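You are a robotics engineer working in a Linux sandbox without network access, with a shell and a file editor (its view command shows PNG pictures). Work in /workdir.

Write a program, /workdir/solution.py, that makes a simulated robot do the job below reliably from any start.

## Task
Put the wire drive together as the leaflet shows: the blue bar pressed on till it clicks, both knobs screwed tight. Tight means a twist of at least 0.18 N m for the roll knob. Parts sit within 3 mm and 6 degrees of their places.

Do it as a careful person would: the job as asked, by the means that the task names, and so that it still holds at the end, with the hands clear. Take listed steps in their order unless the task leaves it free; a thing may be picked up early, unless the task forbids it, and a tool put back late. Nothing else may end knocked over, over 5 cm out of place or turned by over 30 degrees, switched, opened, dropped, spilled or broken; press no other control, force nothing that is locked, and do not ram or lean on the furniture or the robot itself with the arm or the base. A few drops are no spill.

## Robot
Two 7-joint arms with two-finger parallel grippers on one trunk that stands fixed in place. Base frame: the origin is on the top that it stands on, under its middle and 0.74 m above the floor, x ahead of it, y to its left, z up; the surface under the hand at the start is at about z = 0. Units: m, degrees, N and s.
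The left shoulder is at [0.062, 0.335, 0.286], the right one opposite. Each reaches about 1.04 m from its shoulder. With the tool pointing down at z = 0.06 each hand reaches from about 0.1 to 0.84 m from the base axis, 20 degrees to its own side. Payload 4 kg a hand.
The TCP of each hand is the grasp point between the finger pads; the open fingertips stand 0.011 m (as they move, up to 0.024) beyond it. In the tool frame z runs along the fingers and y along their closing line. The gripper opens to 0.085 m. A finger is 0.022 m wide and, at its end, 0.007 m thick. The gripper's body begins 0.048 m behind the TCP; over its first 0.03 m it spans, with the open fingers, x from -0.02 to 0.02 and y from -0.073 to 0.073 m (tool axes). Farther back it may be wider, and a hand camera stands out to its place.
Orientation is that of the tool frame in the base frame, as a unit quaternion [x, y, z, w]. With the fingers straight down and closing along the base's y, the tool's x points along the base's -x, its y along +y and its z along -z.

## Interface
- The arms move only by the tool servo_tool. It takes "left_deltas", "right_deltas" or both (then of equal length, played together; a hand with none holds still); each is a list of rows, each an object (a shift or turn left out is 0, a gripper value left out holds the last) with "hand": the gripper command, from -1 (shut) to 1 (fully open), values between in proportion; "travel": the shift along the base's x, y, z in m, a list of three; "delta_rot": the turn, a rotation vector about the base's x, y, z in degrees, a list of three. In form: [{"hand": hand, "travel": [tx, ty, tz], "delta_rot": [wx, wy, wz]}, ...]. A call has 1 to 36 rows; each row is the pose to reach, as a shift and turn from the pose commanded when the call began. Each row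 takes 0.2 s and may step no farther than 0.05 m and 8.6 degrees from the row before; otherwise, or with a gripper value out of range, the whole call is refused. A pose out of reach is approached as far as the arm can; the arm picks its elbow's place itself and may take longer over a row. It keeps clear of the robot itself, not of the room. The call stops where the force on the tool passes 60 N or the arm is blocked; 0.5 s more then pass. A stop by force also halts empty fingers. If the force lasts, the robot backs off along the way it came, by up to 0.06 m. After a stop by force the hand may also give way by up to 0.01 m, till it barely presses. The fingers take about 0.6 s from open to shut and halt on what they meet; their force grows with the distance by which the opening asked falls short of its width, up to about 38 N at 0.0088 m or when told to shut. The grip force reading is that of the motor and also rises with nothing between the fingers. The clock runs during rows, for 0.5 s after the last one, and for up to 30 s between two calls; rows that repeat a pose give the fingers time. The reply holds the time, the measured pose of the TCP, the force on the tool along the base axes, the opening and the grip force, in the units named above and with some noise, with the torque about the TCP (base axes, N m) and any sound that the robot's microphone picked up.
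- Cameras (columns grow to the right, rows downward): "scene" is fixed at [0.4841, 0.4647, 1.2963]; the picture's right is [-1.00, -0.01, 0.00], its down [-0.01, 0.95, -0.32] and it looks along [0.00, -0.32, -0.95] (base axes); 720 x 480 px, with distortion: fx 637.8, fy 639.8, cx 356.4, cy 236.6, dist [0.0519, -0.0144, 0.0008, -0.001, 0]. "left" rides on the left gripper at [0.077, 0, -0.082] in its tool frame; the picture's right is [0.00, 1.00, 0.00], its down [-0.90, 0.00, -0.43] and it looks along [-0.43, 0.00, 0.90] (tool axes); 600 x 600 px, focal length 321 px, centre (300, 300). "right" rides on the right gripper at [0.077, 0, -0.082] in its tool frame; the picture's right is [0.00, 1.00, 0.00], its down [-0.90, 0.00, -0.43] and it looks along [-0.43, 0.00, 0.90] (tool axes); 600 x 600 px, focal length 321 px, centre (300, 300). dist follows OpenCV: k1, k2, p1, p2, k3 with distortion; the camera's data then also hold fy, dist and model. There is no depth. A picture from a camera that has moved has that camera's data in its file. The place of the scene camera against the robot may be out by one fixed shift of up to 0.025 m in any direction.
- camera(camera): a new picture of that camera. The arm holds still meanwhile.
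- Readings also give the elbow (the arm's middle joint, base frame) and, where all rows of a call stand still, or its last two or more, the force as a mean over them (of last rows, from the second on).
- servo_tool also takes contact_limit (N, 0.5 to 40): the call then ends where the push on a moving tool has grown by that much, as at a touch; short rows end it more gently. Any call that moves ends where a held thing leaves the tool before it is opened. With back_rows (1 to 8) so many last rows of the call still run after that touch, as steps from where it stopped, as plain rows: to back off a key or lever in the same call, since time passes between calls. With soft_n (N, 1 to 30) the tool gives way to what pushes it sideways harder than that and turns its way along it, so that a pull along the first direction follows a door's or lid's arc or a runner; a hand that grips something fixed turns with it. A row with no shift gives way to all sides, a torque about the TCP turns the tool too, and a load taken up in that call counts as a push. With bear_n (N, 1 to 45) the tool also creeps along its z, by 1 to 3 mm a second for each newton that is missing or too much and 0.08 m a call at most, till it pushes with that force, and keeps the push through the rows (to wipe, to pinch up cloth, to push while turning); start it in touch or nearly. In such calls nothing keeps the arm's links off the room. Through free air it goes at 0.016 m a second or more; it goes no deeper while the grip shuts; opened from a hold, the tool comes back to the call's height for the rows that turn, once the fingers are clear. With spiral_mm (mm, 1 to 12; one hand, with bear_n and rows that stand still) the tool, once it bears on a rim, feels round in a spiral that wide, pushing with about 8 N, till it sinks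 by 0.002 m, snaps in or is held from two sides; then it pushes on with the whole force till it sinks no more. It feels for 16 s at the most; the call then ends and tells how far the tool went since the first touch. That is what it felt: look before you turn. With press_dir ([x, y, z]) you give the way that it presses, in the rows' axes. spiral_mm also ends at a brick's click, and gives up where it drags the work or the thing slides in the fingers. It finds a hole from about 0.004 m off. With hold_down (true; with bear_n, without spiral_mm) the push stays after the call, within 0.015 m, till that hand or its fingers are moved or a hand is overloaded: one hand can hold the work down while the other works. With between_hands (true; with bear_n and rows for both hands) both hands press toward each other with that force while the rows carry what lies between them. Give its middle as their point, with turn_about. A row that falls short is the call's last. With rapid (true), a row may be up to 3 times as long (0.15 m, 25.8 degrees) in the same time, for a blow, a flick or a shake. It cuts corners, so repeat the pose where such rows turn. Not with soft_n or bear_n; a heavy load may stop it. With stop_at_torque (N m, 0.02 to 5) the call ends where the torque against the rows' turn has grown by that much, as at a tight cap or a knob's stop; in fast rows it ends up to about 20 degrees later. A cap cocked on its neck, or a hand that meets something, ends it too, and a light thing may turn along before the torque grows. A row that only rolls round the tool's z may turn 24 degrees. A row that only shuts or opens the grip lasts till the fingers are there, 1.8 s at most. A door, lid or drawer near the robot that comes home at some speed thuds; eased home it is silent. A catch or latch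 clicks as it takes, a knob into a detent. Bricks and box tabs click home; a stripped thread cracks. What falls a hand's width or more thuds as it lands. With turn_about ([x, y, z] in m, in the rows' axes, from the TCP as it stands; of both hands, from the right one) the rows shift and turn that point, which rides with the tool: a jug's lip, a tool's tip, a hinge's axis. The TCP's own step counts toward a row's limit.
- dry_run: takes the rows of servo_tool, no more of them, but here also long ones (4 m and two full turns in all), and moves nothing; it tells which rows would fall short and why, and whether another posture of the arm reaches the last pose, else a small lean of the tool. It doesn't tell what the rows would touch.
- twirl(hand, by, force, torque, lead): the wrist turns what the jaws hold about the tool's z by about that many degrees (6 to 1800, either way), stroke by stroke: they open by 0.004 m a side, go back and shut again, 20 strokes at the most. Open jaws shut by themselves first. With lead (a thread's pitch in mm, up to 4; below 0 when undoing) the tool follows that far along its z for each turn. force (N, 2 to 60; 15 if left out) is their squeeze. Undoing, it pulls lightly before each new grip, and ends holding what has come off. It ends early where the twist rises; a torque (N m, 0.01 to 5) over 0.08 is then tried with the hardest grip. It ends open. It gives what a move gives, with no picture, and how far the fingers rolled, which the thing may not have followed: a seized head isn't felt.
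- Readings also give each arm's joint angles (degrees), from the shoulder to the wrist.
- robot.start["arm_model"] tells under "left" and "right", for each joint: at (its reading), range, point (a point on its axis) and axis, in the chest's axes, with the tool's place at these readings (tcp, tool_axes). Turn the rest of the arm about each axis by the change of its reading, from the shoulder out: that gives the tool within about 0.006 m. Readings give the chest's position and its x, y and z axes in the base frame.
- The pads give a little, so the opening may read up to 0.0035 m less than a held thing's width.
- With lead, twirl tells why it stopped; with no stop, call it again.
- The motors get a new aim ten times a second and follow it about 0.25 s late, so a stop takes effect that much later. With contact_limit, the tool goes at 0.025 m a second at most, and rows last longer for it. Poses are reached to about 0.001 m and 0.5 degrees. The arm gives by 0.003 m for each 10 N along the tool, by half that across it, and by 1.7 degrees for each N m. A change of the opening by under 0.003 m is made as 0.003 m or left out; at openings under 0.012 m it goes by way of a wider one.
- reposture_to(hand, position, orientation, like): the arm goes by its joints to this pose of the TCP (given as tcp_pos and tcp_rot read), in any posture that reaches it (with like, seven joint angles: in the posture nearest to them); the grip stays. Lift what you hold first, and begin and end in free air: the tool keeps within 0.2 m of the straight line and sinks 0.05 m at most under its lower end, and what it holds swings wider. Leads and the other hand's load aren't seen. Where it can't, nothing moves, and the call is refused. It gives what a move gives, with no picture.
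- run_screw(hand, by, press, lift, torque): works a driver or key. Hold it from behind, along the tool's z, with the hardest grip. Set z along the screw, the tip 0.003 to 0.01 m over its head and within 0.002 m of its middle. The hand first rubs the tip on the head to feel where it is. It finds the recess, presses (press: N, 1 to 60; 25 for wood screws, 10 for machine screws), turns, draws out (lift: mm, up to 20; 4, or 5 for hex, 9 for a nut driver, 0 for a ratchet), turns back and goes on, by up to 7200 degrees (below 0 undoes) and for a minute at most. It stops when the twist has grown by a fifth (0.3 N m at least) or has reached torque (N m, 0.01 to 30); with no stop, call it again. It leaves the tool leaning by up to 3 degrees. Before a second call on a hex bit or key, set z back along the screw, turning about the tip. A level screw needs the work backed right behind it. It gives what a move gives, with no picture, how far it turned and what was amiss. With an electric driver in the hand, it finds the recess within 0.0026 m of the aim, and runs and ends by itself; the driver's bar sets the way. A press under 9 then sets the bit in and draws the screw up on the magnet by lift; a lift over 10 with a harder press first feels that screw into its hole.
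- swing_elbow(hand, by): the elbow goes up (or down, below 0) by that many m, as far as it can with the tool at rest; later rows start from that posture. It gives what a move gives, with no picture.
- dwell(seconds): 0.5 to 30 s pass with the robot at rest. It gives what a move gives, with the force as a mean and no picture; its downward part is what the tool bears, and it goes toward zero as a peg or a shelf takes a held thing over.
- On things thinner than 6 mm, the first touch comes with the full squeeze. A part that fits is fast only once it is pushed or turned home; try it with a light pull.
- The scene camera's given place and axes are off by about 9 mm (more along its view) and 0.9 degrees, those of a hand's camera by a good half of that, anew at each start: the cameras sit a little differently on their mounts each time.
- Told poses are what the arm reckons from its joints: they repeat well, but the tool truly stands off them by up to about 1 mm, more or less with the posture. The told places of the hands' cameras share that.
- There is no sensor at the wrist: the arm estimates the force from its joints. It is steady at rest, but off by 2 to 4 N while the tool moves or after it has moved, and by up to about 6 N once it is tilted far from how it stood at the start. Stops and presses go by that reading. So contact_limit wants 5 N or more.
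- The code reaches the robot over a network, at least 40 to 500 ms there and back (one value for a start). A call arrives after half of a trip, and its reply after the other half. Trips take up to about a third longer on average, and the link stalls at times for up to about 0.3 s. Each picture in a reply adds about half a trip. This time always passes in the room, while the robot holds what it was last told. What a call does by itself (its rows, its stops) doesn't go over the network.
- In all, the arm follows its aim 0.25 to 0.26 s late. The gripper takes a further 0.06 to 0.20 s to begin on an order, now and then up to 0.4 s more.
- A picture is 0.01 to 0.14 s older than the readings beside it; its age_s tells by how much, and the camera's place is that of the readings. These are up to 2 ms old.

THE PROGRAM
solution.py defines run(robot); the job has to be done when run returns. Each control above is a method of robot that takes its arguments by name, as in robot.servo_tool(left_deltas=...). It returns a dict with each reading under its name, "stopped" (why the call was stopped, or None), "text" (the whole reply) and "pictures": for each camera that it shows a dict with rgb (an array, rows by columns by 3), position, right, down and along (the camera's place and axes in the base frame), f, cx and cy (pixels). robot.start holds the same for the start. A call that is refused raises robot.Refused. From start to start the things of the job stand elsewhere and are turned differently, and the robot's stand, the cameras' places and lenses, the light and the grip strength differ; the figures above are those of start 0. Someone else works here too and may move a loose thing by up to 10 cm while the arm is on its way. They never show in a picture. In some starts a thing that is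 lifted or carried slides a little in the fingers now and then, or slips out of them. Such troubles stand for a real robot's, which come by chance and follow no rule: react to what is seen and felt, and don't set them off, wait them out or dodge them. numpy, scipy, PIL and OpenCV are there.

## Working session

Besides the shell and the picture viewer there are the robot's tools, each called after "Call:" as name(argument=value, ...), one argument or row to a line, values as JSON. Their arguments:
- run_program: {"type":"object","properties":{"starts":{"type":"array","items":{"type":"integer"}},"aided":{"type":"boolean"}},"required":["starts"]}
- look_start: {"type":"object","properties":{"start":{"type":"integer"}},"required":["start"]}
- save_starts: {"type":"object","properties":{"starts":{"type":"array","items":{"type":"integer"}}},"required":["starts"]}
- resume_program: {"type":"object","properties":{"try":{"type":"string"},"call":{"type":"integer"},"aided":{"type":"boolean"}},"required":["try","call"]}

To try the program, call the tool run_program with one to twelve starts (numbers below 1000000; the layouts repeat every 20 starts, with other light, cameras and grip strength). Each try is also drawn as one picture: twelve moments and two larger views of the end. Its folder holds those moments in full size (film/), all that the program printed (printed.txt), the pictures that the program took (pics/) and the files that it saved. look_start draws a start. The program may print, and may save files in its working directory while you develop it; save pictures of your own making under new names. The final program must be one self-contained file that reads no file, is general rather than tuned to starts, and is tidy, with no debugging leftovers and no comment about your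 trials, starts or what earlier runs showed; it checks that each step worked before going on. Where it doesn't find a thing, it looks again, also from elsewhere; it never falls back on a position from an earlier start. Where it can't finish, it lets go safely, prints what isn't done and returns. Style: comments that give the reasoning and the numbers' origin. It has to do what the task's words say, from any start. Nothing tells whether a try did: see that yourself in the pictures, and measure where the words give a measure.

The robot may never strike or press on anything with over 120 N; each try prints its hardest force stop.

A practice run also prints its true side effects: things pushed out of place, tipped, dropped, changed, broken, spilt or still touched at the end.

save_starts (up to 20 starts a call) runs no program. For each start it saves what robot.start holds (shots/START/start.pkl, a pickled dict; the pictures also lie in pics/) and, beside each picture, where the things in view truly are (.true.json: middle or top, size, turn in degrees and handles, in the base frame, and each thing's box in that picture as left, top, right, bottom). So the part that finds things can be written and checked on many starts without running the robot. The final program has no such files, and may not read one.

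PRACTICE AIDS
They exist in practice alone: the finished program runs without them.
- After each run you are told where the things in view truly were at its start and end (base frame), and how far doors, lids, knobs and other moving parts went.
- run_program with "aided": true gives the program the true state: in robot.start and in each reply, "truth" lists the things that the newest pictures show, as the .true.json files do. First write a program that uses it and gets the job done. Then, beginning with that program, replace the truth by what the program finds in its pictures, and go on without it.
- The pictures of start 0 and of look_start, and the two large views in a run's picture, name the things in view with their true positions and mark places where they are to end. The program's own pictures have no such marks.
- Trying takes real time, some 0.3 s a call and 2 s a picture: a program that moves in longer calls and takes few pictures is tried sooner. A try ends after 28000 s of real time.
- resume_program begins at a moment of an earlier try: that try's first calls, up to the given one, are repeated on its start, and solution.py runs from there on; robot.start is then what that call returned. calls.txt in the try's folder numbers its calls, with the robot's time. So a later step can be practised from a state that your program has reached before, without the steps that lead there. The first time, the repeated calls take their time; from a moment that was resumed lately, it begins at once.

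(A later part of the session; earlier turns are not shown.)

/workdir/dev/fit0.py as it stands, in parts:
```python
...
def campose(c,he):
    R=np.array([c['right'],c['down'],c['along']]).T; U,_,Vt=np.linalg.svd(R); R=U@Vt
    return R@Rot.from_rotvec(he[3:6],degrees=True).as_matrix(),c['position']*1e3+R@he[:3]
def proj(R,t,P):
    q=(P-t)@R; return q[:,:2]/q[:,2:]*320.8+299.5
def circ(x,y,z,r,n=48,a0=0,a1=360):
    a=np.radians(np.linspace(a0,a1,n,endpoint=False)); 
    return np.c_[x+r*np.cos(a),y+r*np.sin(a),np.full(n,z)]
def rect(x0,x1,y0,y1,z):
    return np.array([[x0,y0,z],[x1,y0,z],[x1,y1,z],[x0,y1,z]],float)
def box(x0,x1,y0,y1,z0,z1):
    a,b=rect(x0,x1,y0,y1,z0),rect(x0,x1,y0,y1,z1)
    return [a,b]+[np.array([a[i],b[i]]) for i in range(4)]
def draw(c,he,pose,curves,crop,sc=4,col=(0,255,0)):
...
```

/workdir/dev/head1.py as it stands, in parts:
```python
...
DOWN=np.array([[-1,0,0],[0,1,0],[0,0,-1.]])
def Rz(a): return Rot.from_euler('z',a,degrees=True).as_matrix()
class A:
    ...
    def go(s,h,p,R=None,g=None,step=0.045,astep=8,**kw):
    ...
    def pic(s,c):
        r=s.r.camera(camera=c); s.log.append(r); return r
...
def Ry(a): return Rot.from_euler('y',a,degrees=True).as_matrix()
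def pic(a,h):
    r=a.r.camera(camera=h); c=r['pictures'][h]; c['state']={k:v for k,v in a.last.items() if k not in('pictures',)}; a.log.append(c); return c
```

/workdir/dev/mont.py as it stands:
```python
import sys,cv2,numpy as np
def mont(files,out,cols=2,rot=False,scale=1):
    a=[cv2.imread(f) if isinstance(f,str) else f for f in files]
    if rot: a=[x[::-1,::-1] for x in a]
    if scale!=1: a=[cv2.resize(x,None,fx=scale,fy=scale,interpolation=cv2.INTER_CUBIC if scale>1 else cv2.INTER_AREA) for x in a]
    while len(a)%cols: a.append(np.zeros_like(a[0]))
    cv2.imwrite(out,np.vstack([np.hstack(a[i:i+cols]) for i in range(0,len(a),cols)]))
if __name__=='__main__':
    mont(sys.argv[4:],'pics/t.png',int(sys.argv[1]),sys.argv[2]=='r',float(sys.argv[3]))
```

View /workdir/pics/t.png

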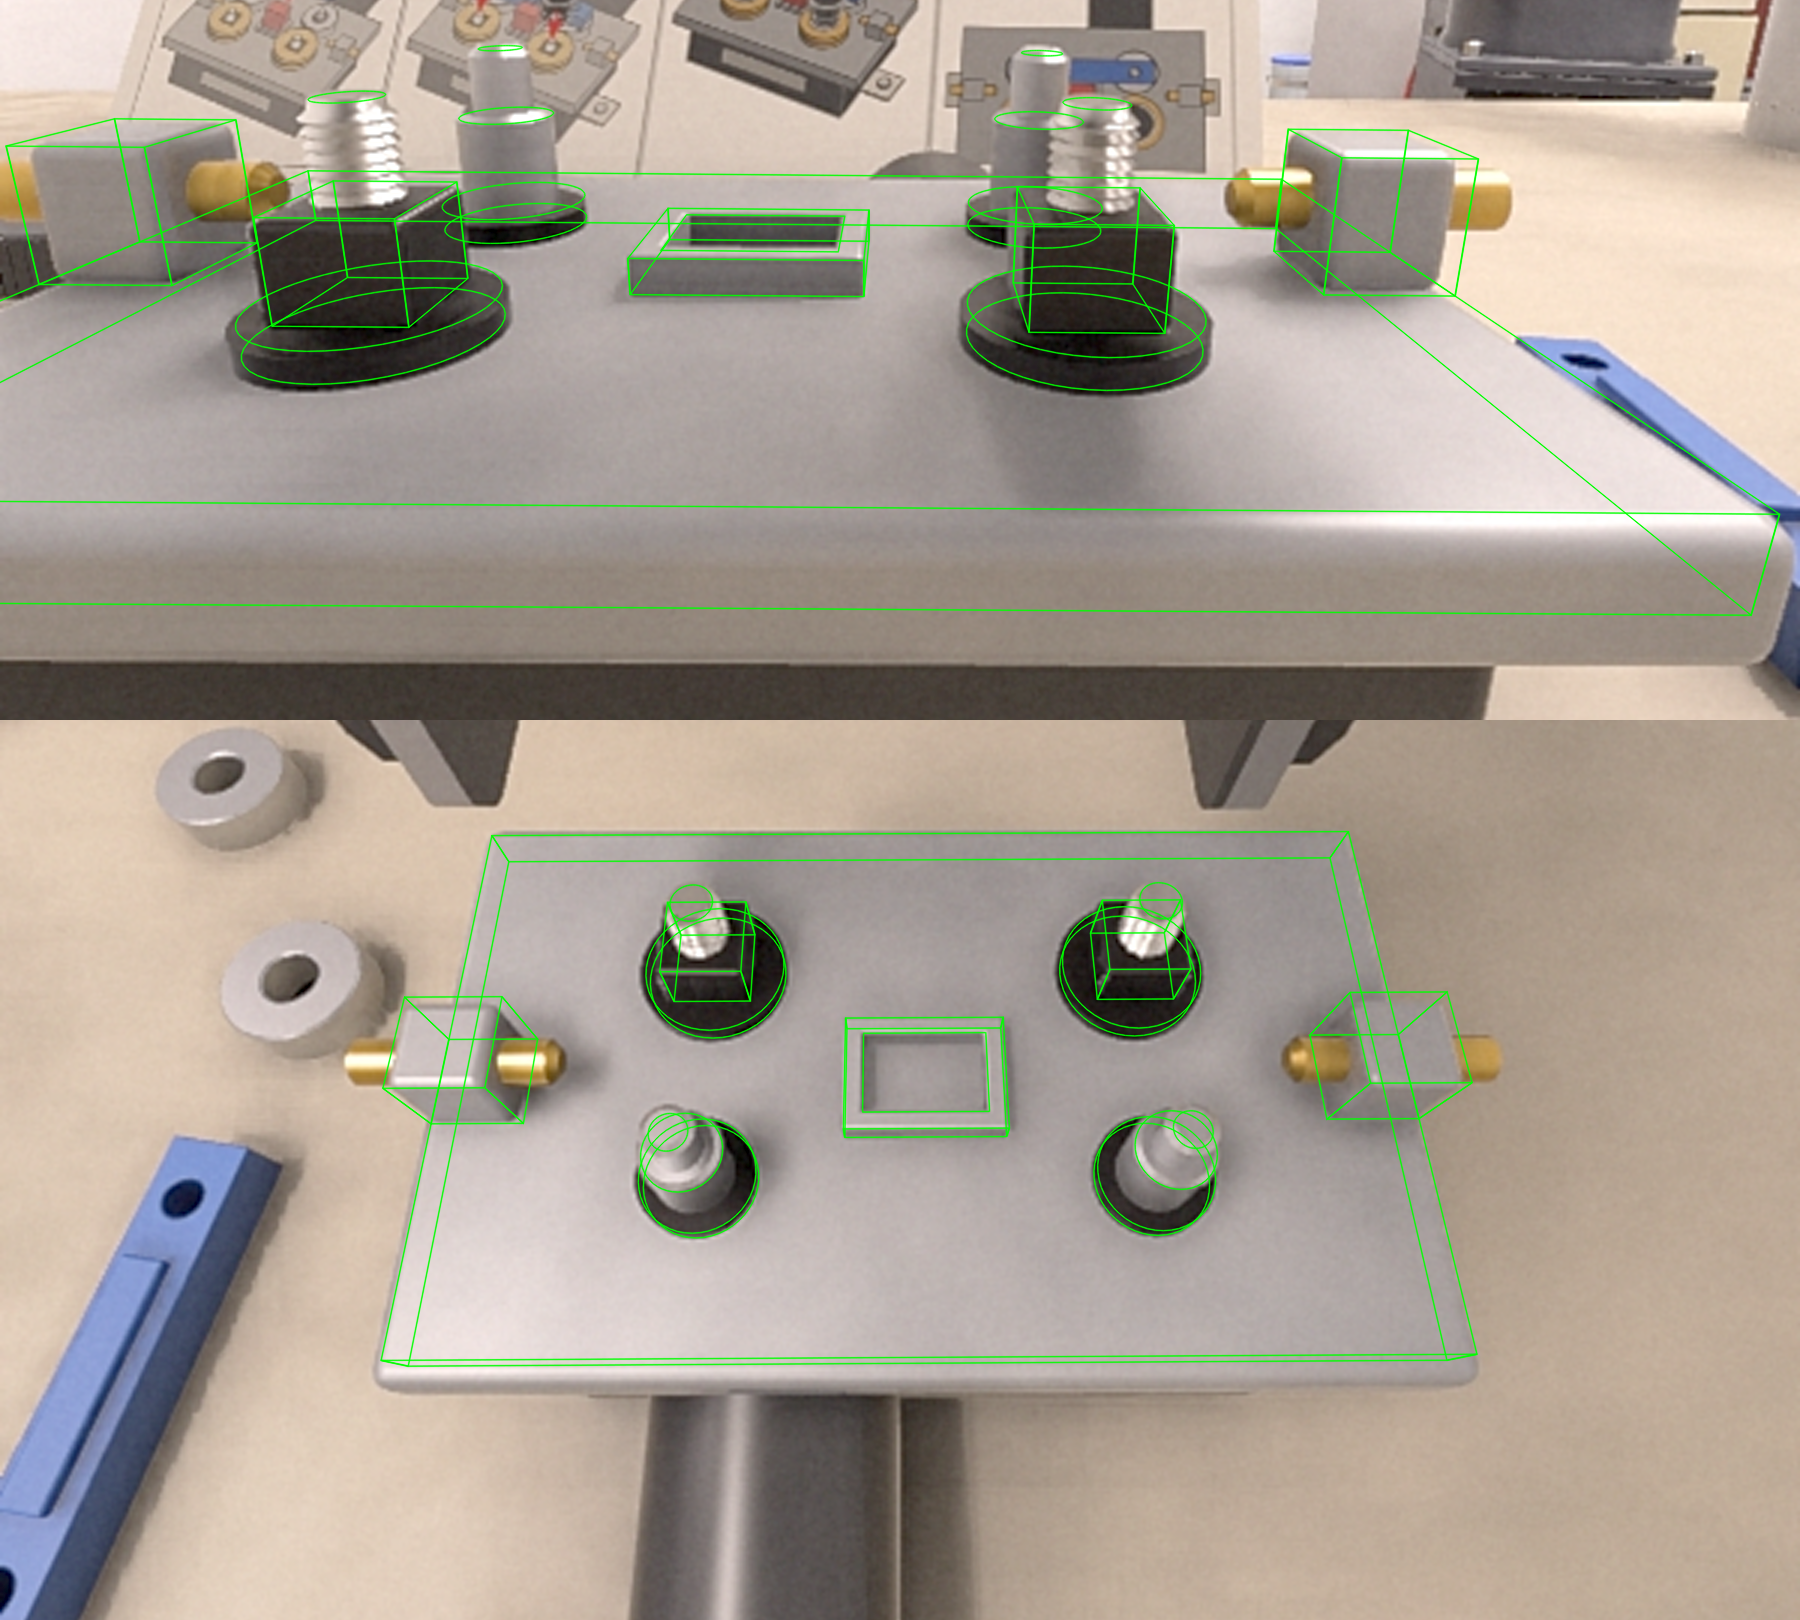

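```bash
cd /workdir; cat dev/head1.py > solution.py; cat >> solution.py <<'E'
def settle(a,h,s=0.6):
    a.last=a.r.dwell(seconds=s)
def run(robot):
    np.set_printoptions(precision=2,suppress=True,linewidth=200)
    a=A(robot)
    a.go('right',[0.3,-0.45,0.42])
    a.go('left',[0.45,0.0,0.2],DOWN)
    def show(tag,c=None):
        print(tag,a.last['time_s'],np.array(a.last['left_tcp_pos'])*1e3,a.last['left_tcp_rot'],a.last['left_wrist_force'],'' if c is None else (c['position']*1e3,c['along']*1e3,c['right']*1e3))
    show('end')
    for i in range(3):
        c=robot.camera(camera='left')['pictures']['left']; show('pic',c)
    for i in range(5):
        settle(a,'left',0.5); show('dwell')
    c=robot.camera(camera='left')['pictures']['left']; show('pic',c)
    for i in range(4):
        a.last=robot.servo_tool(left_deltas=[{'travel':[0.0003,0,0]}]); settle(a,'left')
        c=robot.camera(camera='left')['pictures']['left']; show('small step',c)
    B=np.array([0.529,0.0005,0])
    for yaw,pitch,off,z in [(0,0,0.03,0.12),(0,0,0.0,0.16),(0,20,0.0,0.13),(45,0,.03,.12),(90,0,.03,.12),(90,25,0.0,0.13),(90,-20,0.05,0.13),(135,0,.03,.12),(180,0,.03,.12),(180,25,0.0,.13),(225,0,.03,.12),(270,0,.03,.12),(270,30,0.0,.13),(270,0,0.0,.17)]:
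        R=Rz(yaw)@Ry(-pitch)@DOWN
        a.go('left',B+[0,0,z]+Rz(yaw)@[off,0,0],R); settle(a,'left'); show(str(yaw),pic(a,'left')); print(a.last['left_joint angles'])
    a.go('left',[0.5,0.2,0.15],Rz(180)@DOWN)
    for g in (0.5,0,-0.15,-0.5,-0.7,-1):
        a.last=robot.servo_tool(left_deltas=[{'hand':g}]); settle(a,'left'); pic(a,'left'); print(g,a.last['left_grip_width'],a.last['left_grasp_force'])
    a.go('left',[0.5,0.2,0.035]); settle(a,'left'); show('above')
    a.go('left',[0.5,0.2,0.015],step=0.002,contact_limit=8); show('touch'); print(a.last['text'])
    settle(a,'left'); show('touch'); pic(a,'left')
    a.go('left',[0.5,0.2,0.15])
    pickle.dump(a.log,open('log.pkl','wb'))
E
```

```text
(no output)
```

Call:
run_program(
  starts=[0],
)

```text
start 0: the program ran to its end; ended at 97 s after 90 calls; force stops 0; side effects: none; picture: runs/006_start0/film.png
truly, at the start (base frame, m): drive roll middle [0.586, -0.111, 0.006], turned 59.0 degrees; pressure roll middle [0.393, 0.044, 0.006], turned -6.0 degrees; drive roll middle [0.267, 0.137, 0.006], turned 83.0 degrees; pressure roll middle [0.36, 0.1, 0.006], turned -108.0 degrees; wire guide middle [0.643, -0.129, 0.013], turned -128.0 degrees; roll knob middle [0.705, -0.105, 0.016], turned -89.0 degrees; roll knob middle [0.291, 0.031, 0.016], turned -168.0 degrees; keeper bar middle [0.38, -0.04, 0.008], turned 81.0 degrees; leaflet middle [0.592, -0.31, 0.133], turned 173.0 degrees
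truly, at the end (base frame, m): drive roll middle [0.586, -0.111, 0.006], turned 59.0 degrees; pressure roll middle [0.393, 0.044, 0.006], turned -6.0 degrees; drive roll middle [0.267, 0.137, 0.006], turned 83.0 degrees; pressure roll middle [0.36, 0.1, 0.006], turned -108.0 degrees; wire guide middle [0.643, -0.129, 0.013], turned -128.0 degrees; roll knob middle [0.705, -0.105, 0.016], turned -89.0 degrees; keeper bar middle [0.38, -0.04, 0.008], turned 81.0 degrees
2 130. ] [0.977, 0.001, -0.215, -0.002] [-2.9, -0.2, 0.8] (array([633.1,  -0.6, 171.1]), array([-769.7,    2.6, -638.3]), array([    1.9, -1000. ,    -6.2]))
[35.8, 64.2, 24.8, 38.5, -31.0, 103.7, -20.9]
225 58.9 [507.4 -20.3 120.2] [0.924, 0.383, -0.001, 0.001] [0.3, -0.6, 0.0] (array([561.4,  34. , 200.7]), array([-306.1, -307. , -901.1]), array([ 707.2, -707. ,    0.6]))
[59.3, 49.3, 42.1, 76.4, -33.8, 66.9, -59.0]
270 62.5 [529.2 -29.8 119.7] [0.708, 0.706, 0.001, 0.002] [-1.0, 0.0, -0.6] (array([528.9,  47. , 200.5]), array([   0.7, -431.5, -902.1]), array([1000. ,   -3.8,    2.5]))
[61.1, 54.8, 51.8, 70.8, -42.2, 73.1, -100.1]
270 65.7 [528.6   0.1 130.2] [0.684, 0.683, -0.182, 0.181] [-0.3, -1.1, 1.4] (array([528.4, 107. , 162.2]), array([  -2.8, -820.1, -572.2]), array([1000. ,   -1.9,   -2.2]))
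[43.4, 43.8, 37.9, 93.5, -65.6, 62.1, -65.6]
270 68.8 [529.2   0.9 169.4] [0.705, 0.709, -0.002, 0.001] [1.1, 0.5, -0.4] (array([528.5,  77.7, 250. ]), array([  -0.1, -433.6, -901.1]), array([1000. ,    5.3,   -2.7]))
[59.4, 49.2, 51.8, 71.5, -38.0, 76.4, -99.5]
0.5 0.0643 0.0
0 0.0424 0.1
-0.15 0.0364 0.0
-0.5 0.0211 0.1
-0.7 0.0124 0.1
-1 0.0 27.9
above 91.9 [499.4 200.   34.8] [1.0, -0.002, 0.001, 0.0] [-0.4, 0.6, 1.6] 
stopped stopped in row 9 (left hand): the force on the tool changed by as much as was asked; the commanded pose now lies on the row's line, as far along as the tool got
touch 94.4 [500.  199.8  23.9] [1.0, -0.002, 0.001, 0.0] [-0.5, 0.4, 1.8] 
time_s: 94.4
left_tcp_pos: [0.5, 0.1998, 0.0239]
left_tcp_rot: [1.0, -0.002, 0.001, 0.0]
left_wrist_force: [-0.5, 0.4, 1.8]
left_torque: [0.21, 0.06, 0.06]
left_grip_width: 0.0
left_grasp_force: 27.8
left_joint angles: [32.0, 44.2, 23.8, 104.6, -27.9, 37.1, 8.7]
left_elbow: [0.3129, 0.1789, 0.5861]
right_tcp_pos: [0.3001, -0.4496, 0.4199]
right_tcp_rot: [-0.001, 1.0, -0.002, 0.001]
right_wrist_force: [1.6, 0.4, 0.6]
right_torque: [-0.04, 0.3, -0.18]
right_grip_width: 0.0852
right_grasp_force: 0.0
right_joint angles: [-93.5, 36.4, -122.4, 90.3, 32.0, 108.3, 156.4]
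right_elbow: [0.0299, -0.5741, 0.628]
left joints allow a turn about the tool's z of: [250.0, -220.0]
chest position: [0.0002, -0.0001, 0.2859]
chest axes: [[1.0, 0.0, 0.0], [0.0, 1.0, 0.0], [0.0, 0.0, 1.0]]
stopped in row 9 (left hand): the force on the tool changed by as much as was asked; the commanded pose now lies on the row's line, as far along as the tool got
touch 95.8 [499.9 199.6  23.9] [1.0, -0.002, 0.001, 0.0] [-0.7, 0.2, 1.3]
```

```bash
cd /workdir; cat runs/006*/printed.txt; python3 - <<'E'
import sys; sys.path.insert(0,'dev')
from mont import *
mont([f'shots/{s}/pics/000_left.png' for s in range(1,20) if s not in (4,5)][:15],'pics/t.png',5,False,0.6)
E
```

```text
end 3.6 [449.9  -0.7 200.2] [0.001, 1.0, 0.0, -0.001] [-0.1, -0.1, 0.2] 
pic 3.6 [449.9  -0.7 200.2] [0.001, 1.0, 0.0, -0.001] [-0.1, -0.1, 0.2] (array([372.1,  -0.2, 280.7]), array([ 429.8,    0.5, -902.9]), array([   0.4, 1000. ,    0.8]))
pic 3.6 [449.9  -0.7 200.2] [0.001, 1.0, 0.0, -0.001] [-0.1, -0.1, 0.2] (array([372.1,  -0. , 280.8]), array([ 430.3,    0. , -902.7]), array([   0.3, 1000. ,    0.2]))
pic 3.6 [449.9  -0.7 200.2] [0.001, 1.0, 0.0, -0.001] [-0.1, -0.1, 0.2] (array([372.1,  -0. , 280.9]), array([ 430.5,   -0.2, -902.6]), array([   0.4, 1000. ,   -0. ]))
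dwell 5.8 [449.5   0.2 200.2] [0.001, 1.0, -0.001, 0.0] [0.3, -0.8, -0.7] 
dwell 7.0 [449.5   0.2 200.3] [0.001, 1.0, -0.001, 0.0] [0.2, -0.9, -0.6] 
dwell 8.2 [449.5   0.2 200.2] [0.001, 1.0, -0.001, 0.0] [0.2, -0.9, -0.8] 
dwell 9.4 [449.5   0.2 200.2] [0.001, 1.0, -0.001, 0.0] [0.1, -0.9, -0.7] 
dwell 10.6 [449.5   0.2 200.3] [0.001, 1.0, -0.001, 0.0] [0.2, -1.0, -0.7] 
pic 10.6 [449.5   0.2 200.3] [0.001, 1.0, -0.001, 0.0] [0.2, -1.0, -0.7] (array([372.1,  -0. , 280.9]), array([ 430.5,   -0.2, -902.6]), array([   0.4, 1000. ,   -0. ]))
small step 13.3 [449.5   0.2 200.2] [0.001, 1.0, -0.001, 0.0] [0.2, -0.9, -0.6] (array([372.1,  -0. , 280.9]), array([ 430.5,   -0.2, -902.6]), array([   0.4, 1000. ,   -0. ]))
small step 16.0 [450.4   0.2 200.3] [0.001, 1.0, -0.001, 0.0] [-0.3, -0.4, -0.9] (array([373.1,  -0.1, 281.1]), array([ 430.5,   -0.4, -902.6]), array([   0.2, 1000. ,   -0.3]))
small step 18.7 [450.4   0.2 200.3] [0.001, 1.0, -0.001, 0.0] [-0.3, -0.5, -0.9] (array([373.1,  -0.1, 281.1]), array([ 430.5,   -0.4, -902.6]), array([   0.3, 1000. ,   -0.3]))
small step 21.2 [450.4   0.2 200.3] [0.001, 1.0, -0.001, 0.0] [-0.3, -0.4, -0.9] (array([373.1,  -0.1, 281.1]), array([ 430.5,   -0.4, -902.6]), array([   0.2, 1000. ,   -0.3]))
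0 24.4 [559.6   0.3 119.7] [0.0, 1.0, 0.002, 0.0] [0.6, 0.5, 0.2] (array([482.1,  -0.2, 200.7]), array([ 430.5,    3.8, -902.6]), array([   0.1, 1000. ,    4.2]))
[27.5, 49.3, -12.4, 66.7, 10.5, 65.1, 139.9]
0 27.2 [528.9   0.6 160.1] [0.0, 1.0, 0.002, 0.0] [1.2, -0.8, -1.3] (array([451.4,   0.1, 240.8]), array([ 430.5,    3.8, -902.6]), array([  -0.1, 1000. ,    4.2]))
[28.2, 43.6, -13.4, 70.5, 10.2, 67.1, 138.1]
0 30.3 [528.9   0.3 130.2] [-0.001, 0.985, -0.003, 0.174] [2.0, 0.6, -0.3] (array([428.2,  -0.1, 179.7]), array([ 713.6,   -1.7, -700.6]), array([  -2.5, 1000. ,   -5. ]))
[40.2, 36.5, -2.7, 93.8, 25.0, 37.0, 119.2]
45 34.1 [550.6  21.6 119.6] [-0.382, 0.924, 0.0, 0.001] [-0.2, 0.5, 0.8] (array([495.4, -33.3, 200.2]), array([ 305.5,  306.5, -901.5]), array([-706.7,  707.5,    1. ]))
[31.3, 46.0, -1.6, 72.3, 1.4, 61.7, 102.0]
90 37.6 [528.7  30.1 120.6] [0.708, -0.706, 0.0, 0.001] [0.6, -0.8, -1.0] (array([528.7, -46.9, 201.6]), array([  -4. ,  429.8, -902.9]), array([-1000. ,    -3.9,     2.7]))
[37.9, 43.2, 10.0, 78.3, -8.1, 59.3, 63.4]
90 40.8 [528.7   0.8 129.7] [-0.688, 0.693, 0.153, 0.152] [-0.8, 0.7, -0.2] (array([ 527.9, -103.6,  170.5]), array([   3.7,  770.6, -637.3]), array([-1000. ,     5.6,     0.9]))
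[50.9, 58.4, 17.9, 50.5, 3.9, 88.4, 50.6]
90 44.5 [529.5  50.7 130. ] [0.697, -0.696, 0.123, 0.123] [0.2, -0.9, 0.3] (array([528.8,   5.8, 232.2]), array([  -0.3,   97. , -995.3]), array([-1000. ,    -2.4,     0. ]))
[18.2, 37.7, -3.1, 91.6, -23.6, 46.0, 85.2]
135 48.3 [507.7  21.9 120.2] [0.925, -0.381, 0.001, -0.001] [0.8, -0.4, -0.4] (array([561.6, -32.9, 201.2]), array([-302.1,  305.6, -903. ]), array([-704. , -710.2,   -4.9]))
[47.3, 42.6, 22.4, 82.1, -17.3, 58.7, 23.6]
180 51.9 [498.8   0.9 119.8] [1.0, -0.001, -0.002, 0.002] [0.6, 1.2, 0.4] (array([575.9,   0.5, 200.1]), array([-434.5,   -2. , -900.6]), array([   -1.5, -1000. ,     3.1]))
[54.3, 44.9, 32.3, 80.9, -25.7, 61.7, -17.2]
180 55.1 [529.5  -0.2 130. ] [0.977, 0.001, -0.215, -0.002] [-2.9, -0.2, 0.8] (array([633.1,  -0.6, 171.1]), array([-769.7,    2.6, -638.3]), array([    1.9, -1000. ,    -6.2]))
[35.8, 64.2, 24.8, 38.5, -31.0, 103.7, -20.9]
225 58.9 [507.4 -20.3 120.2] [0.924, 0.383, -0.001, 0.001] [0.3, -0.6, 0.0] (array([561.4,  34. , 200.7]), array([-306.1, -307. , -901.1]), array([ 707.2, -707. ,    0.6]))
[59.3, 49.3, 42.1, 76.4, -33.8, 66.9, -59.0]
270 62.5 [529.2 -29.8 119.7] [0.708, 0.706, 0.001, 0.002] [-1.0, 0.0, -0.6] (array([528.9,  47. , 200.5]), array([   0.7, -431.5, -902.1]), array([1000. ,   -3.8,    2.5]))
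[61.1, 54.8, 51.8, 70.8, -42.2, 73.1, -100.1]
270 65.7 [528.6   0.1 130.2] [0.684, 0.683, -0.182, 0.181] [-0.3, -1.1, 1.4] (array([528.4, 107. , 162.2]), array([  -2.8, -820.1, -572.2]), array([1000. ,   -1.9,   -2.2]))
[43.4, 43.8, 37.9, 93.5, -65.6, 62.1, -65.6]
270 68.8 [529.2   0.9 169.4] [0.705, 0.709, -0.002, 0.001] [1.1, 0.5, -0.4] (array([528.5,  77.7, 250. ]), array([  -0.1, -433.6, -901.1]), array([1000. ,    5.3,   -2.7]))
[59.4, 49.2, 51.8, 71.5, -38.0, 76.4, -99.5]
0.5 0.0643 0.0
0 0.0424 0.1
-0.15 0.0364 0.0
-0.5 0.0211 0.1
-0.7 0.0124 0.1
-1 0.0 27.9
above 91.9 [499.4 200.   34.8] [1.0, -0.002, 0.001, 0.0] [-0.4, 0.6, 1.6] 
stopped stopped in row 9 (left hand): the force on the tool changed by as much as was asked; the commanded pose now lies on the row's line, as far along as the tool got
touch 94.4 [500.  199.8  23.9] [1.0, -0.002, 0.001, 0.0] [-0.5, 0.4, 1.8] 
time_s: 94.4
left_tcp_pos: [0.5, 0.1998, 0.0239]
left_tcp_rot: [1.0, -0.002, 0.001, 0.0]
left_wrist_force: [-0.5, 0.4, 1.8]
left_torque: [0.21, 0.06, 0.06]
left_grip_width: 0.0
left_grasp_force: 27.8
left_joint angles: [32.0, 44.2, 23.8, 104.6, -27.9, 37.1, 8.7]
left_elbow: [0.3129, 0.1789, 0.5861]
right_tcp_pos: [0.3001, -0.4496, 0.4199]
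right_tcp_rot: [-0.001, 1.0, -0.002, 0.001]
right_wrist_force: [1.6, 0.4, 0.6]
right_torque: [-0.04, 0.3, -0.18]
right_grip_width: 0.0852
right_grasp_force: 0.0
right_joint angles: [-93.5, 36.4, -122.4, 90.3, 32.0, 108.3, 156.4]
right_elbow: [0.0299, -0.5741, 0.628]
left joints allow a turn about the tool's z of: [250.0, -220.0]
chest position: [0.0002, -0.0001, 0.2859]
chest axes: [[1.0, 0.0, 0.0], [0.0, 1.0, 0.0], [0.0, 0.0, 1.0]]
stopped in row 9 (left hand): the force on the tool changed by as much as was asked; the commanded pose now lies on the row's line, as far along as the tool got
touch 95.8 [499.9 199.6  23.9] [1.0, -0.002, 0.001, 0.0] [-0.7, 0.2, 1.3] 
```

View /workdir/pics/t.png

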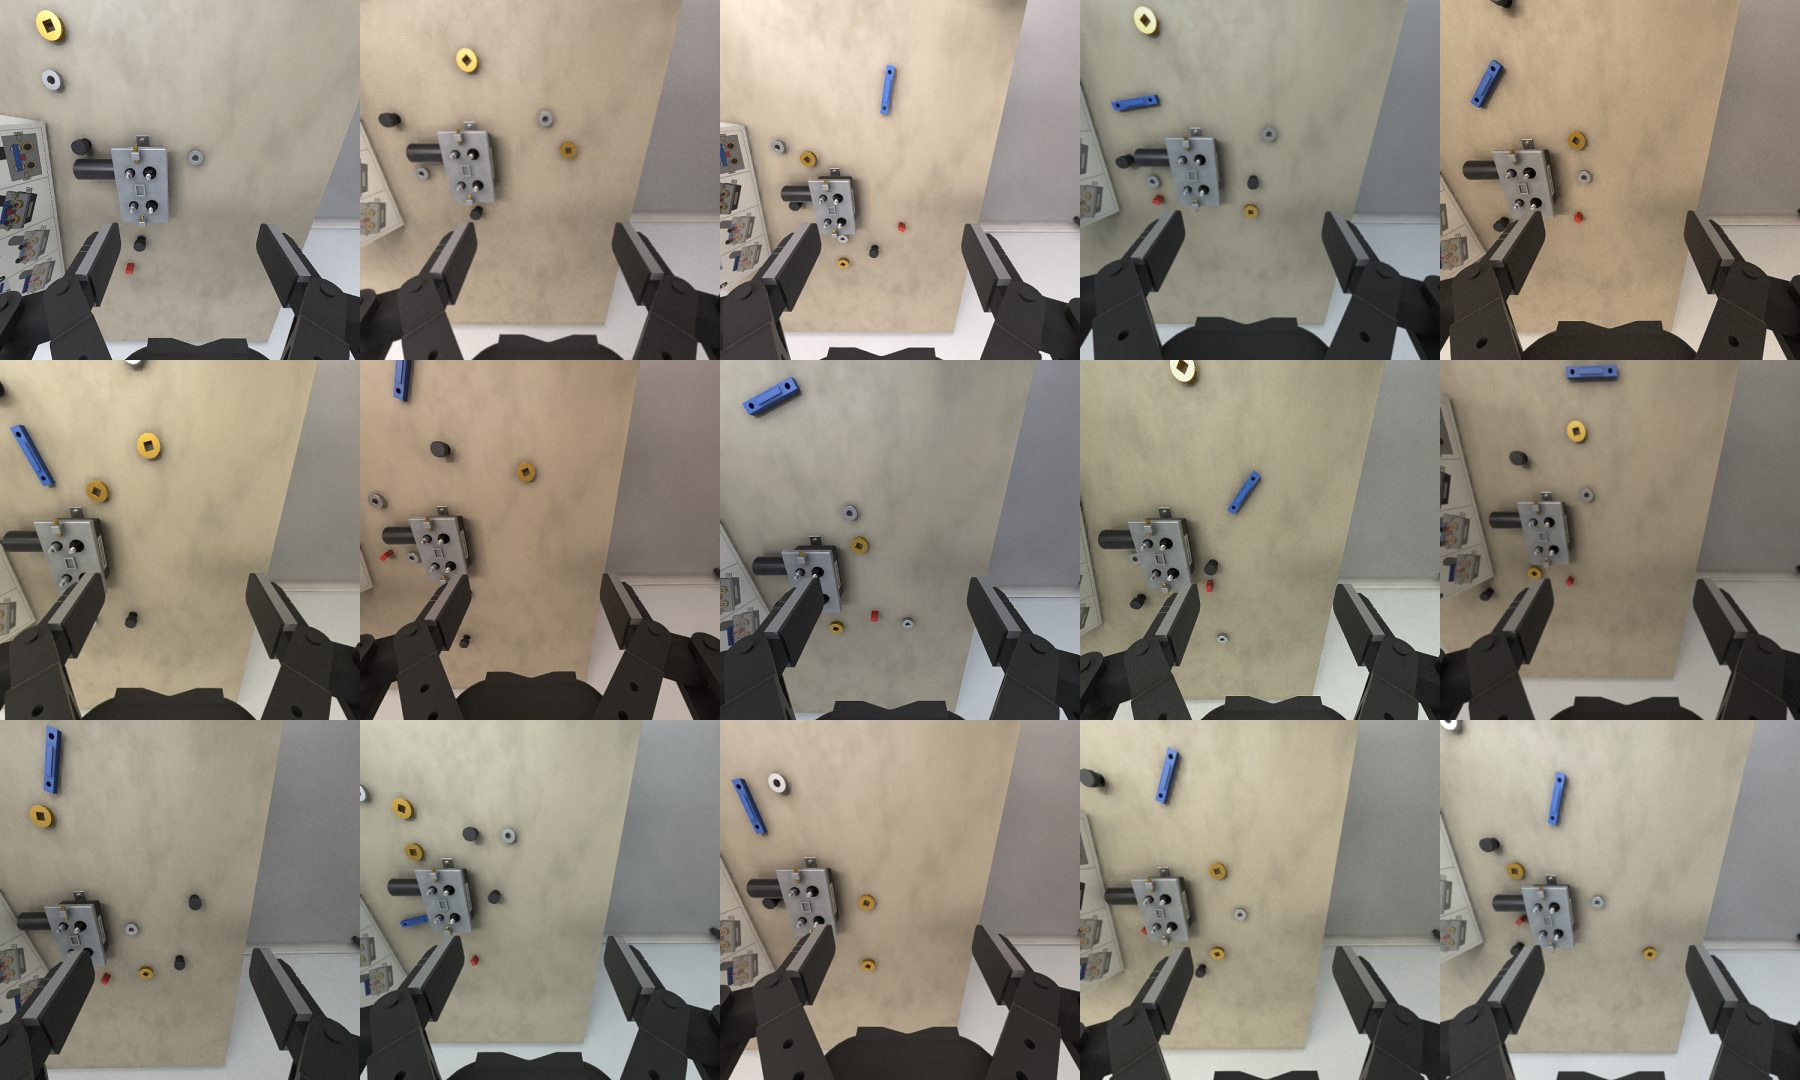

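```bash
cd /workdir; cat >> dev/fit0.py <<'E'
from scipy.ndimage import map_coordinates, gaussian_filter1d
def chans(c):
    if 'ch' not in c: c['ch']=c['rgb'].astype(np.float32)
    return c['ch']
def find_edges(c,uv,n,reach,sign=0,w=None):
    im=chans(c); s=np.arange(-reach-2,reach+2.01,0.25); t=np.c_[-n[:,1],n[:,0]]
    prof=0
    for k in(-1,0,1):
        q=(uv+k*t)[:,None]+s[None,:,None]*n[:,None]
        prof=prof+cv2.remap(im,q[...,0].astype(np.float32),q[...,1].astype(np.float32),cv2.INTER_CUBIC,borderMode=cv2.BORDER_REPLICATE)/3
    g=gaussian_filter1d(prof,2.5,axis=1,order=1)*4
    if w is not None: m=g@np.array(w,float)
    else: m=g.mean(2)
    m=np.abs(m) if sign==0 else m*sign
    m=m[:,7:-7]; s=s[7:-7]
    i=np.clip(m[:,1:-1].argmax(1)+1,1,len(s)-2); j=np.arange(len(uv))
    a,b,d=m[j,i-1],m[j,i],m[j,i+1]
    ok=(b>=a)&(b>=d)
    off=s[i]+0.25*0.5*(a-d)/np.minimum(a-2*b+d,-1e-6)
    return off,np.where(ok,b,0)
def inhull(uv,H,m=2):
    h=cv2.convexHull(H.astype(np.float32))
    return np.array([cv2.pointPolygonTest(h,(float(u),float(v)),True)>-m for u,v in uv])
def fit(views,x0,free,model,reaches=(4,2,1.5),minstr=3,verbose=True,per_view=False):
    """model(x,eye_model,assoc)->list of (P,T,sign,w,keep)"""
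    x=dict(x0)
    def pack(x): return np.array([x[k] for k in free])
    def unpack(v): y=dict(x); y.update(zip(free,v)); return y
    def cam(c,x):
        R,t=campose(c,np.array([x['h%d'%i] for i in range(6)]))
        M=Rz(x['yaw']); p=np.array([x['x'],x['y'],x['z']])
        k=id(c)
        if ('dx%d'%k) in x: p=p+[x['d%s%d'%(a,k)] for a in 'xyz']
        return M.T@R,M.T@(t-p)
    for reach in reaches:
        obs=[]
        for c in views:
            R,t=cam(c,x); cur=model(x,t); o=[]
            for P,T,sign,w,occ in cur:
                uv=proj(R,t,P); d=proj(R,t,P+0.01*T)-uv; d/=np.linalg.norm(d,axis=1)[:,None]; n=np.c_[-d[:,1],d[:,0]]
                off,st=find_edges(c,uv,n,reach,sign,w)
                ok=(st>minstr)&(uv.min(1)>5)&(uv.max(1)<594)
                for H in occ: ok&=~inhull(uv,proj(R,t,H))
                o.append((ok,uv+off[:,None]*n,n))
            obs.append((c,t.copy(),o))
        def res(v,split=False):
            y=unpack(v); r=[]
            for c,eye,o in obs:
                R,t=cam(c,y); rr=[]
                for (P,T,*_),(ok,uv,n) in zip(model(y,eye),o):
                    rr.append(((proj(R,t,P)-uv)*n).sum(1)[ok])
                r.append(np.concatenate(rr))
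            return r if split else np.concatenate(r)
        s=least_squares(res,pack(x),loss='cauchy',f_scale=0.4); x=unpack(s.x)
    if verbose:
        print({k:round(float(x[k]),3) for k in free if not k.startswith('d') or len(k)<8}); print('n',len(s.fun),'med',np.median(np.abs(s.fun)),[round(float(np.median(np.abs(r))),2) for r in res(s.x,True)])
    return x
def cyl_sil(x,y,z0,z1,r,eye,n=48):
    a=np.linspace(0,2*np.pi,n,endpoint=False); N=np.c_[np.cos(a),np.sin(a),0*a]
    near=(N[:,:2]@(eye[:2]-[x,y]))>r
    P=N*r+[x,y,0]; P[:,2]=np.where(near,z0,z1)
    return P,np.c_[-N[:,1],N[:,0],0*a]
def circle(x,y,z,r,n=48):
    a=np.linspace(0,2*np.pi,n,endpoint=False); N=np.c_[np.cos(a),np.sin(a),0*a]
    return N*r+[x,y,z],np.c_[-N[:,1],N[:,0],0*a]
def seg(p,q,n=10,m=0.12):
    p,q=np.array(p,float),np.array(q,float); s=np.linspace(m,1-m,n)[:,None]
    return p+(q-p)*s,np.tile((q-p)/np.linalg.norm(q-p),(n,1))
def rectc(x0,x1,y0,y1,z,n=10):
    r=rect(x0,x1,y0,y1,z); s=[seg(r[i],r[(i+1)%4],n) for i in range(4)]
    return np.vstack([a for a,b in s]),np.vstack([b for a,b in s])
E
cat > /tmp/a.py <<'E'
import sys; sys.path.insert(0,'dev')
from fit0 import *
L=pickle.load(open('runs/006_start0/log.pkl','rb'))
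V=L[:14]
x=dict(h0=-5.855,h1=-3.05,h2=-2.45,h3=.337,h4=-.11,h5=-.22,x=529.2,y=0.5,z=0,yaw=0.3,sx=33.3,sy=17,rd=11.5,rp=8.5,zd=61,zp=61,sw=9.4,sh=6.4,sc=-1.5,sz=62,scx=0)
def model(x,eye):
    out=[]
    for s in(-1,1):
        X=x['sx']*s; Y=x['sy']
        occ=[np.vstack(box(X-6.5,X+6.5,Y-6.5,Y+6.5,61,71)[:2]),np.vstack([circ(X,Y,71,4.2,12),circ(X,Y,80.4,4.2,12)])]
        out.append((*cyl_sil(X,Y,58,x['zd'],x['rd'],eye),1,None,occ))
        occ=[np.vstack([circ(X,-Y,61,5.7,12),circ(X,-Y,73,5.7,12)]),np.vstack([circ(X,-Y,72,3.6,12),circ(X,-Y,80.4,3.6,12)])]
        out.append((*cyl_sil(X,-Y,58,x['zp'],x['rp'],eye),1,None,occ))
    out.append((*rectc(x['scx']-x['sw'],x['scx']+x['sw'],x['sc']-x['sh'],x['sc']+x['sh'],x['sz']),0,None,[]))
    return out
he=['h%d'%i for i in range(6)]
x=fit(V,x,he+['x','y','z','yaw','sx','sy','rd','rp','zd','zp','sw','sh','sc','sz','scx'],model)
y=dict(x); fr=[]
for c in V[1:]:
    for a in 'xyz': y['d%s%d'%(a,id(c))]=0; fr.append('d%s%d'%(a,id(c)))
for c in V:
    z=fit([c],x,['x','y','z','yaw'],model,(2,1.5),verbose=False); print(np.array([z[k]-x[k] for k in ('x','y','z','yaw')]), c['state']['left_joint angles'])
pickle.dump(x,open('/tmp/x0.pkl','wb'))
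for c in V[:5]:
    st=c['state']; R,t=campose(c,np.zeros(6)); Rt=R@np.array([[0,1,0],[-0.9026,0,-0.4305],[-0.4305,0,0.9026]])
    print(Rt.T@(t-np.array(st['left_tcp_pos'])*1e3))
E
time python3 /tmp/a.py
```

```text
{'h0': -5.291, 'h1': -4.05, 'h2': -4.605, 'h3': 0.016, 'h4': -0.378, 'h5': -0.238, 'x': 529.342, 'y': 0.5, 'z': -1.148, 'yaw': 0.178, 'sx': 34.065, 'sy': 17.294, 'rd': 11.837, 'rp': 8.825, 'zd': 60.898, 'zp': 61.1, 'sw': 9.593, 'sh': 6.558, 'sc': -1.787, 'sz': 62.416, 'scx': -0.1}
n 2585 med 0.18125222164743382 [0.19, 0.11, 0.25, 0.1, 0.24, 0.13, 0.11, 0.14, 0.2, 0.46, 0.26, 0.29, 0.28, 0.13]
[ 0.013 -0.111  0.15  -0.042] [27.5, 49.3, -12.4, 66.7, 10.5, 65.1, 139.9]
[ 0.063  0.01  -0.356 -0.019] [28.2, 43.6, -13.4, 70.5, 10.2, 67.1, 138.1]
[-0.255 -0.152  0.229 -0.037] [40.2, 36.5, -2.7, 93.8, 25.0, 37.0, 119.2]
[-0.006 -0.063 -0.038 -0.016] [31.3, 46.0, -1.6, 72.3, 1.4, 61.7, 102.0]
[-0.121  0.074  0.089 -0.005] [37.9, 43.2, 10.0, 78.3, -8.1, 59.3, 63.4]
[-0.052  0.226 -0.141 -0.04 ] [50.9, 58.4, 17.9, 50.5, 3.9, 88.4, 50.6]
[0.113 0.008 0.283 0.014] [18.2, 37.7, -3.1, 91.6, -23.6, 46.0, 85.2]
[0.017 0.041 0.157 0.04 ] [47.3, 42.6, 22.4, 82.1, -17.3, 58.7, 23.6]
[ 0.074 -0.099  0.028  0.012] [54.3, 44.9, 32.3, 80.9, -25.7, 61.7, -17.2]
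[-0.036 -0.162  0.354 -0.02 ] [35.8, 64.2, 24.8, 38.5, -31.0, 103.7, -20.9]
[-0.138  0.067 -0.054  0.003] [59.3, 49.3, 42.1, 76.4, -33.8, 66.9, -59.0]
[ 0.145  0.182  0.108 -0.007] [61.1, 54.8, 51.8, 70.8, -42.2, 73.1, -100.1]
[ 0.079  0.117 -0.122  0.103] [43.4, 43.8, 37.9, 93.5, -65.6, 62.1, -65.6]
[ 0.079 -0.1   -0.186 -0.027] [59.4, 49.2, 51.8, 71.5, -38.0, 76.4, -99.5]
[ 77.501  -0.167 -81.002]
[ 77.501  -0.157 -80.702]
[ 77.663  -0.395 -80.99 ]
[ 77.648   0.251 -80.798]
[ 77.061   0.512 -80.941]
real	0m3.633s
user	0m5.287s
sys	0m0.124s
```

```bash
cd /workdir; cat > /tmp/a.py <<'E'
import sys; sys.path.insert(0,'dev')
from fit0 import *
L=pickle.load(open('runs/005_start0/log.pkl','rb'))
x0=pickle.load(open('/tmp/x0.pkl','rb')); he=np.array([x0['h%d'%i] for i in range(6)])
def X(**k): y=dict(x0); y.update(k); return y
B=[1,0,-1]
def drv(x,eye): return [(*circle(0,0,12,x['r']),0,None,[]),(*rectc(-x['s'],x['s'],-x['s'],x['s'],12),0,None,[])]
d=fit([L[0],L[1]],X(x=267,y=137,z=0,yaw=83,r=18,s=6.6),['x','y','z','yaw','r','s'],drv)
def prs(x,eye): return [(*circle(0,0,12,x['r']),0,None,[]),(*circle(0,0,12,x['s']),0,None,[])]
p=fit([L[2],L[3],L[4]],X(x=360,y=100,z=0,yaw=0,r=15,s=6.3),['x','y','z','r','s'],prs)
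def bar(x,eye): return [(*rectc(-x['l'],x['l'],-x['w'],x['w'],14),0,None,[]),(*circle(x['hx'],0,14,x['s']),0,None,[]),(*circle(-x['hx'],0,14,x['s']),0,None,[])]
b=fit([L[6],L[7],L[5]],X(x=380,y=-40,z=0,yaw=81,l=46,w=8,hx=34,s=4),['x','y','z','yaw','l','w','hx','s'],bar)
def kn(x,eye): return [(*circle(0,0,31,x['r']),0,None,[])]
k=fit([L[4],L[5]],X(x=291,y=31,z=0,yaw=0,r=13),['x','y','z','r'],kn)
def P(x): return np.array([x[k] for k in ('x','y','z','yaw')])
def around(c,pt,hw,hh):
    R,t=campose(c,he); u,v=599-proj(R,t,np.array([pt]))[0]; u,v=int(np.clip(u,hw,600-hw)),int(np.clip(v,hh,600-hh)); return (v-hh,v+hh,u-hw,u+hw)
ims=[]
ims.append(draw(L[1],he,P(d),[circ(0,0,12,d['r']),circ(0,0,0,18),circ(0,0,7,18),rect(-d['s'],d['s'],-d['s'],d['s'],12)],around(L[1],P(d)[:3],75,75)))
ims.append(draw(L[3],he,P(p),[circ(0,0,12,p['r']),circ(0,0,0,15),circ(0,0,12,p['s'])],around(L[3],P(p)[:3],75,75)))
ims.append(draw(L[11],he,P(k),[circ(0,0,31,k['r']),circ(0,0,30,13.5),circ(0,0,17,13.5),circ(0,0,3,11),circ(0,0,0,11),circ(0,0,3,8)],around(L[11],P(k)[:3]+[0,0,15],75,75)))
ims.append(draw(L[7],he,P(b),box(-46,46,-8,8,0,14)+[circ(34,0,14,4),circ(-34,0,14,4)]+box(-23,23,-4,4,14,16),around(L[7],P(b)[:3]+[0,-25,10],75,75)))
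ims.append(draw(L[13],he,np.array([643,-129,0,-128]),box(-9,9,-6,6,0,26),around(L[13],[643,-129,13],75,75)))
ims.append(draw(L[5],he,P(k),[circ(0,0,31,k['r']),circ(0,0,17,13.5),circ(0,0,3,11),circ(0,0,0,11)],around(L[5],P(k)[:3]+[0,0,15],75,75)))
mont(ims,'pics/t.png',3)
E
time python3 /tmp/a.py
```

```text
{'x': 266.689, 'y': 136.436, 'z': -1.172, 'yaw': 83.493, 'r': 18.346, 's': 7.038}
n 174 med 0.16656883508891152 [0.14, 0.19]
{'x': 359.573, 'y': 99.044, 'z': -1.655, 'r': 14.731, 's': 6.222}
n 285 med 0.4132903906760355 [0.35, 0.38, 0.72]
{'x': 379.005, 'y': -40.517, 'z': -1.986, 'yaw': 80.705, 'l': 45.703, 'w': 7.985, 'hx': 34.048, 's': 3.969}
n 350 med 0.271961107241119 [0.55, 0.16, 0.35]
{'x': 290.39, 'y': 30.083, 'z': -1.932, 'r': 13.543}
n 90 med 0.2635833923258083 [0.35, 0.24]
real	0m1.270s
user	0m1.104s
sys	0m0.373s
```

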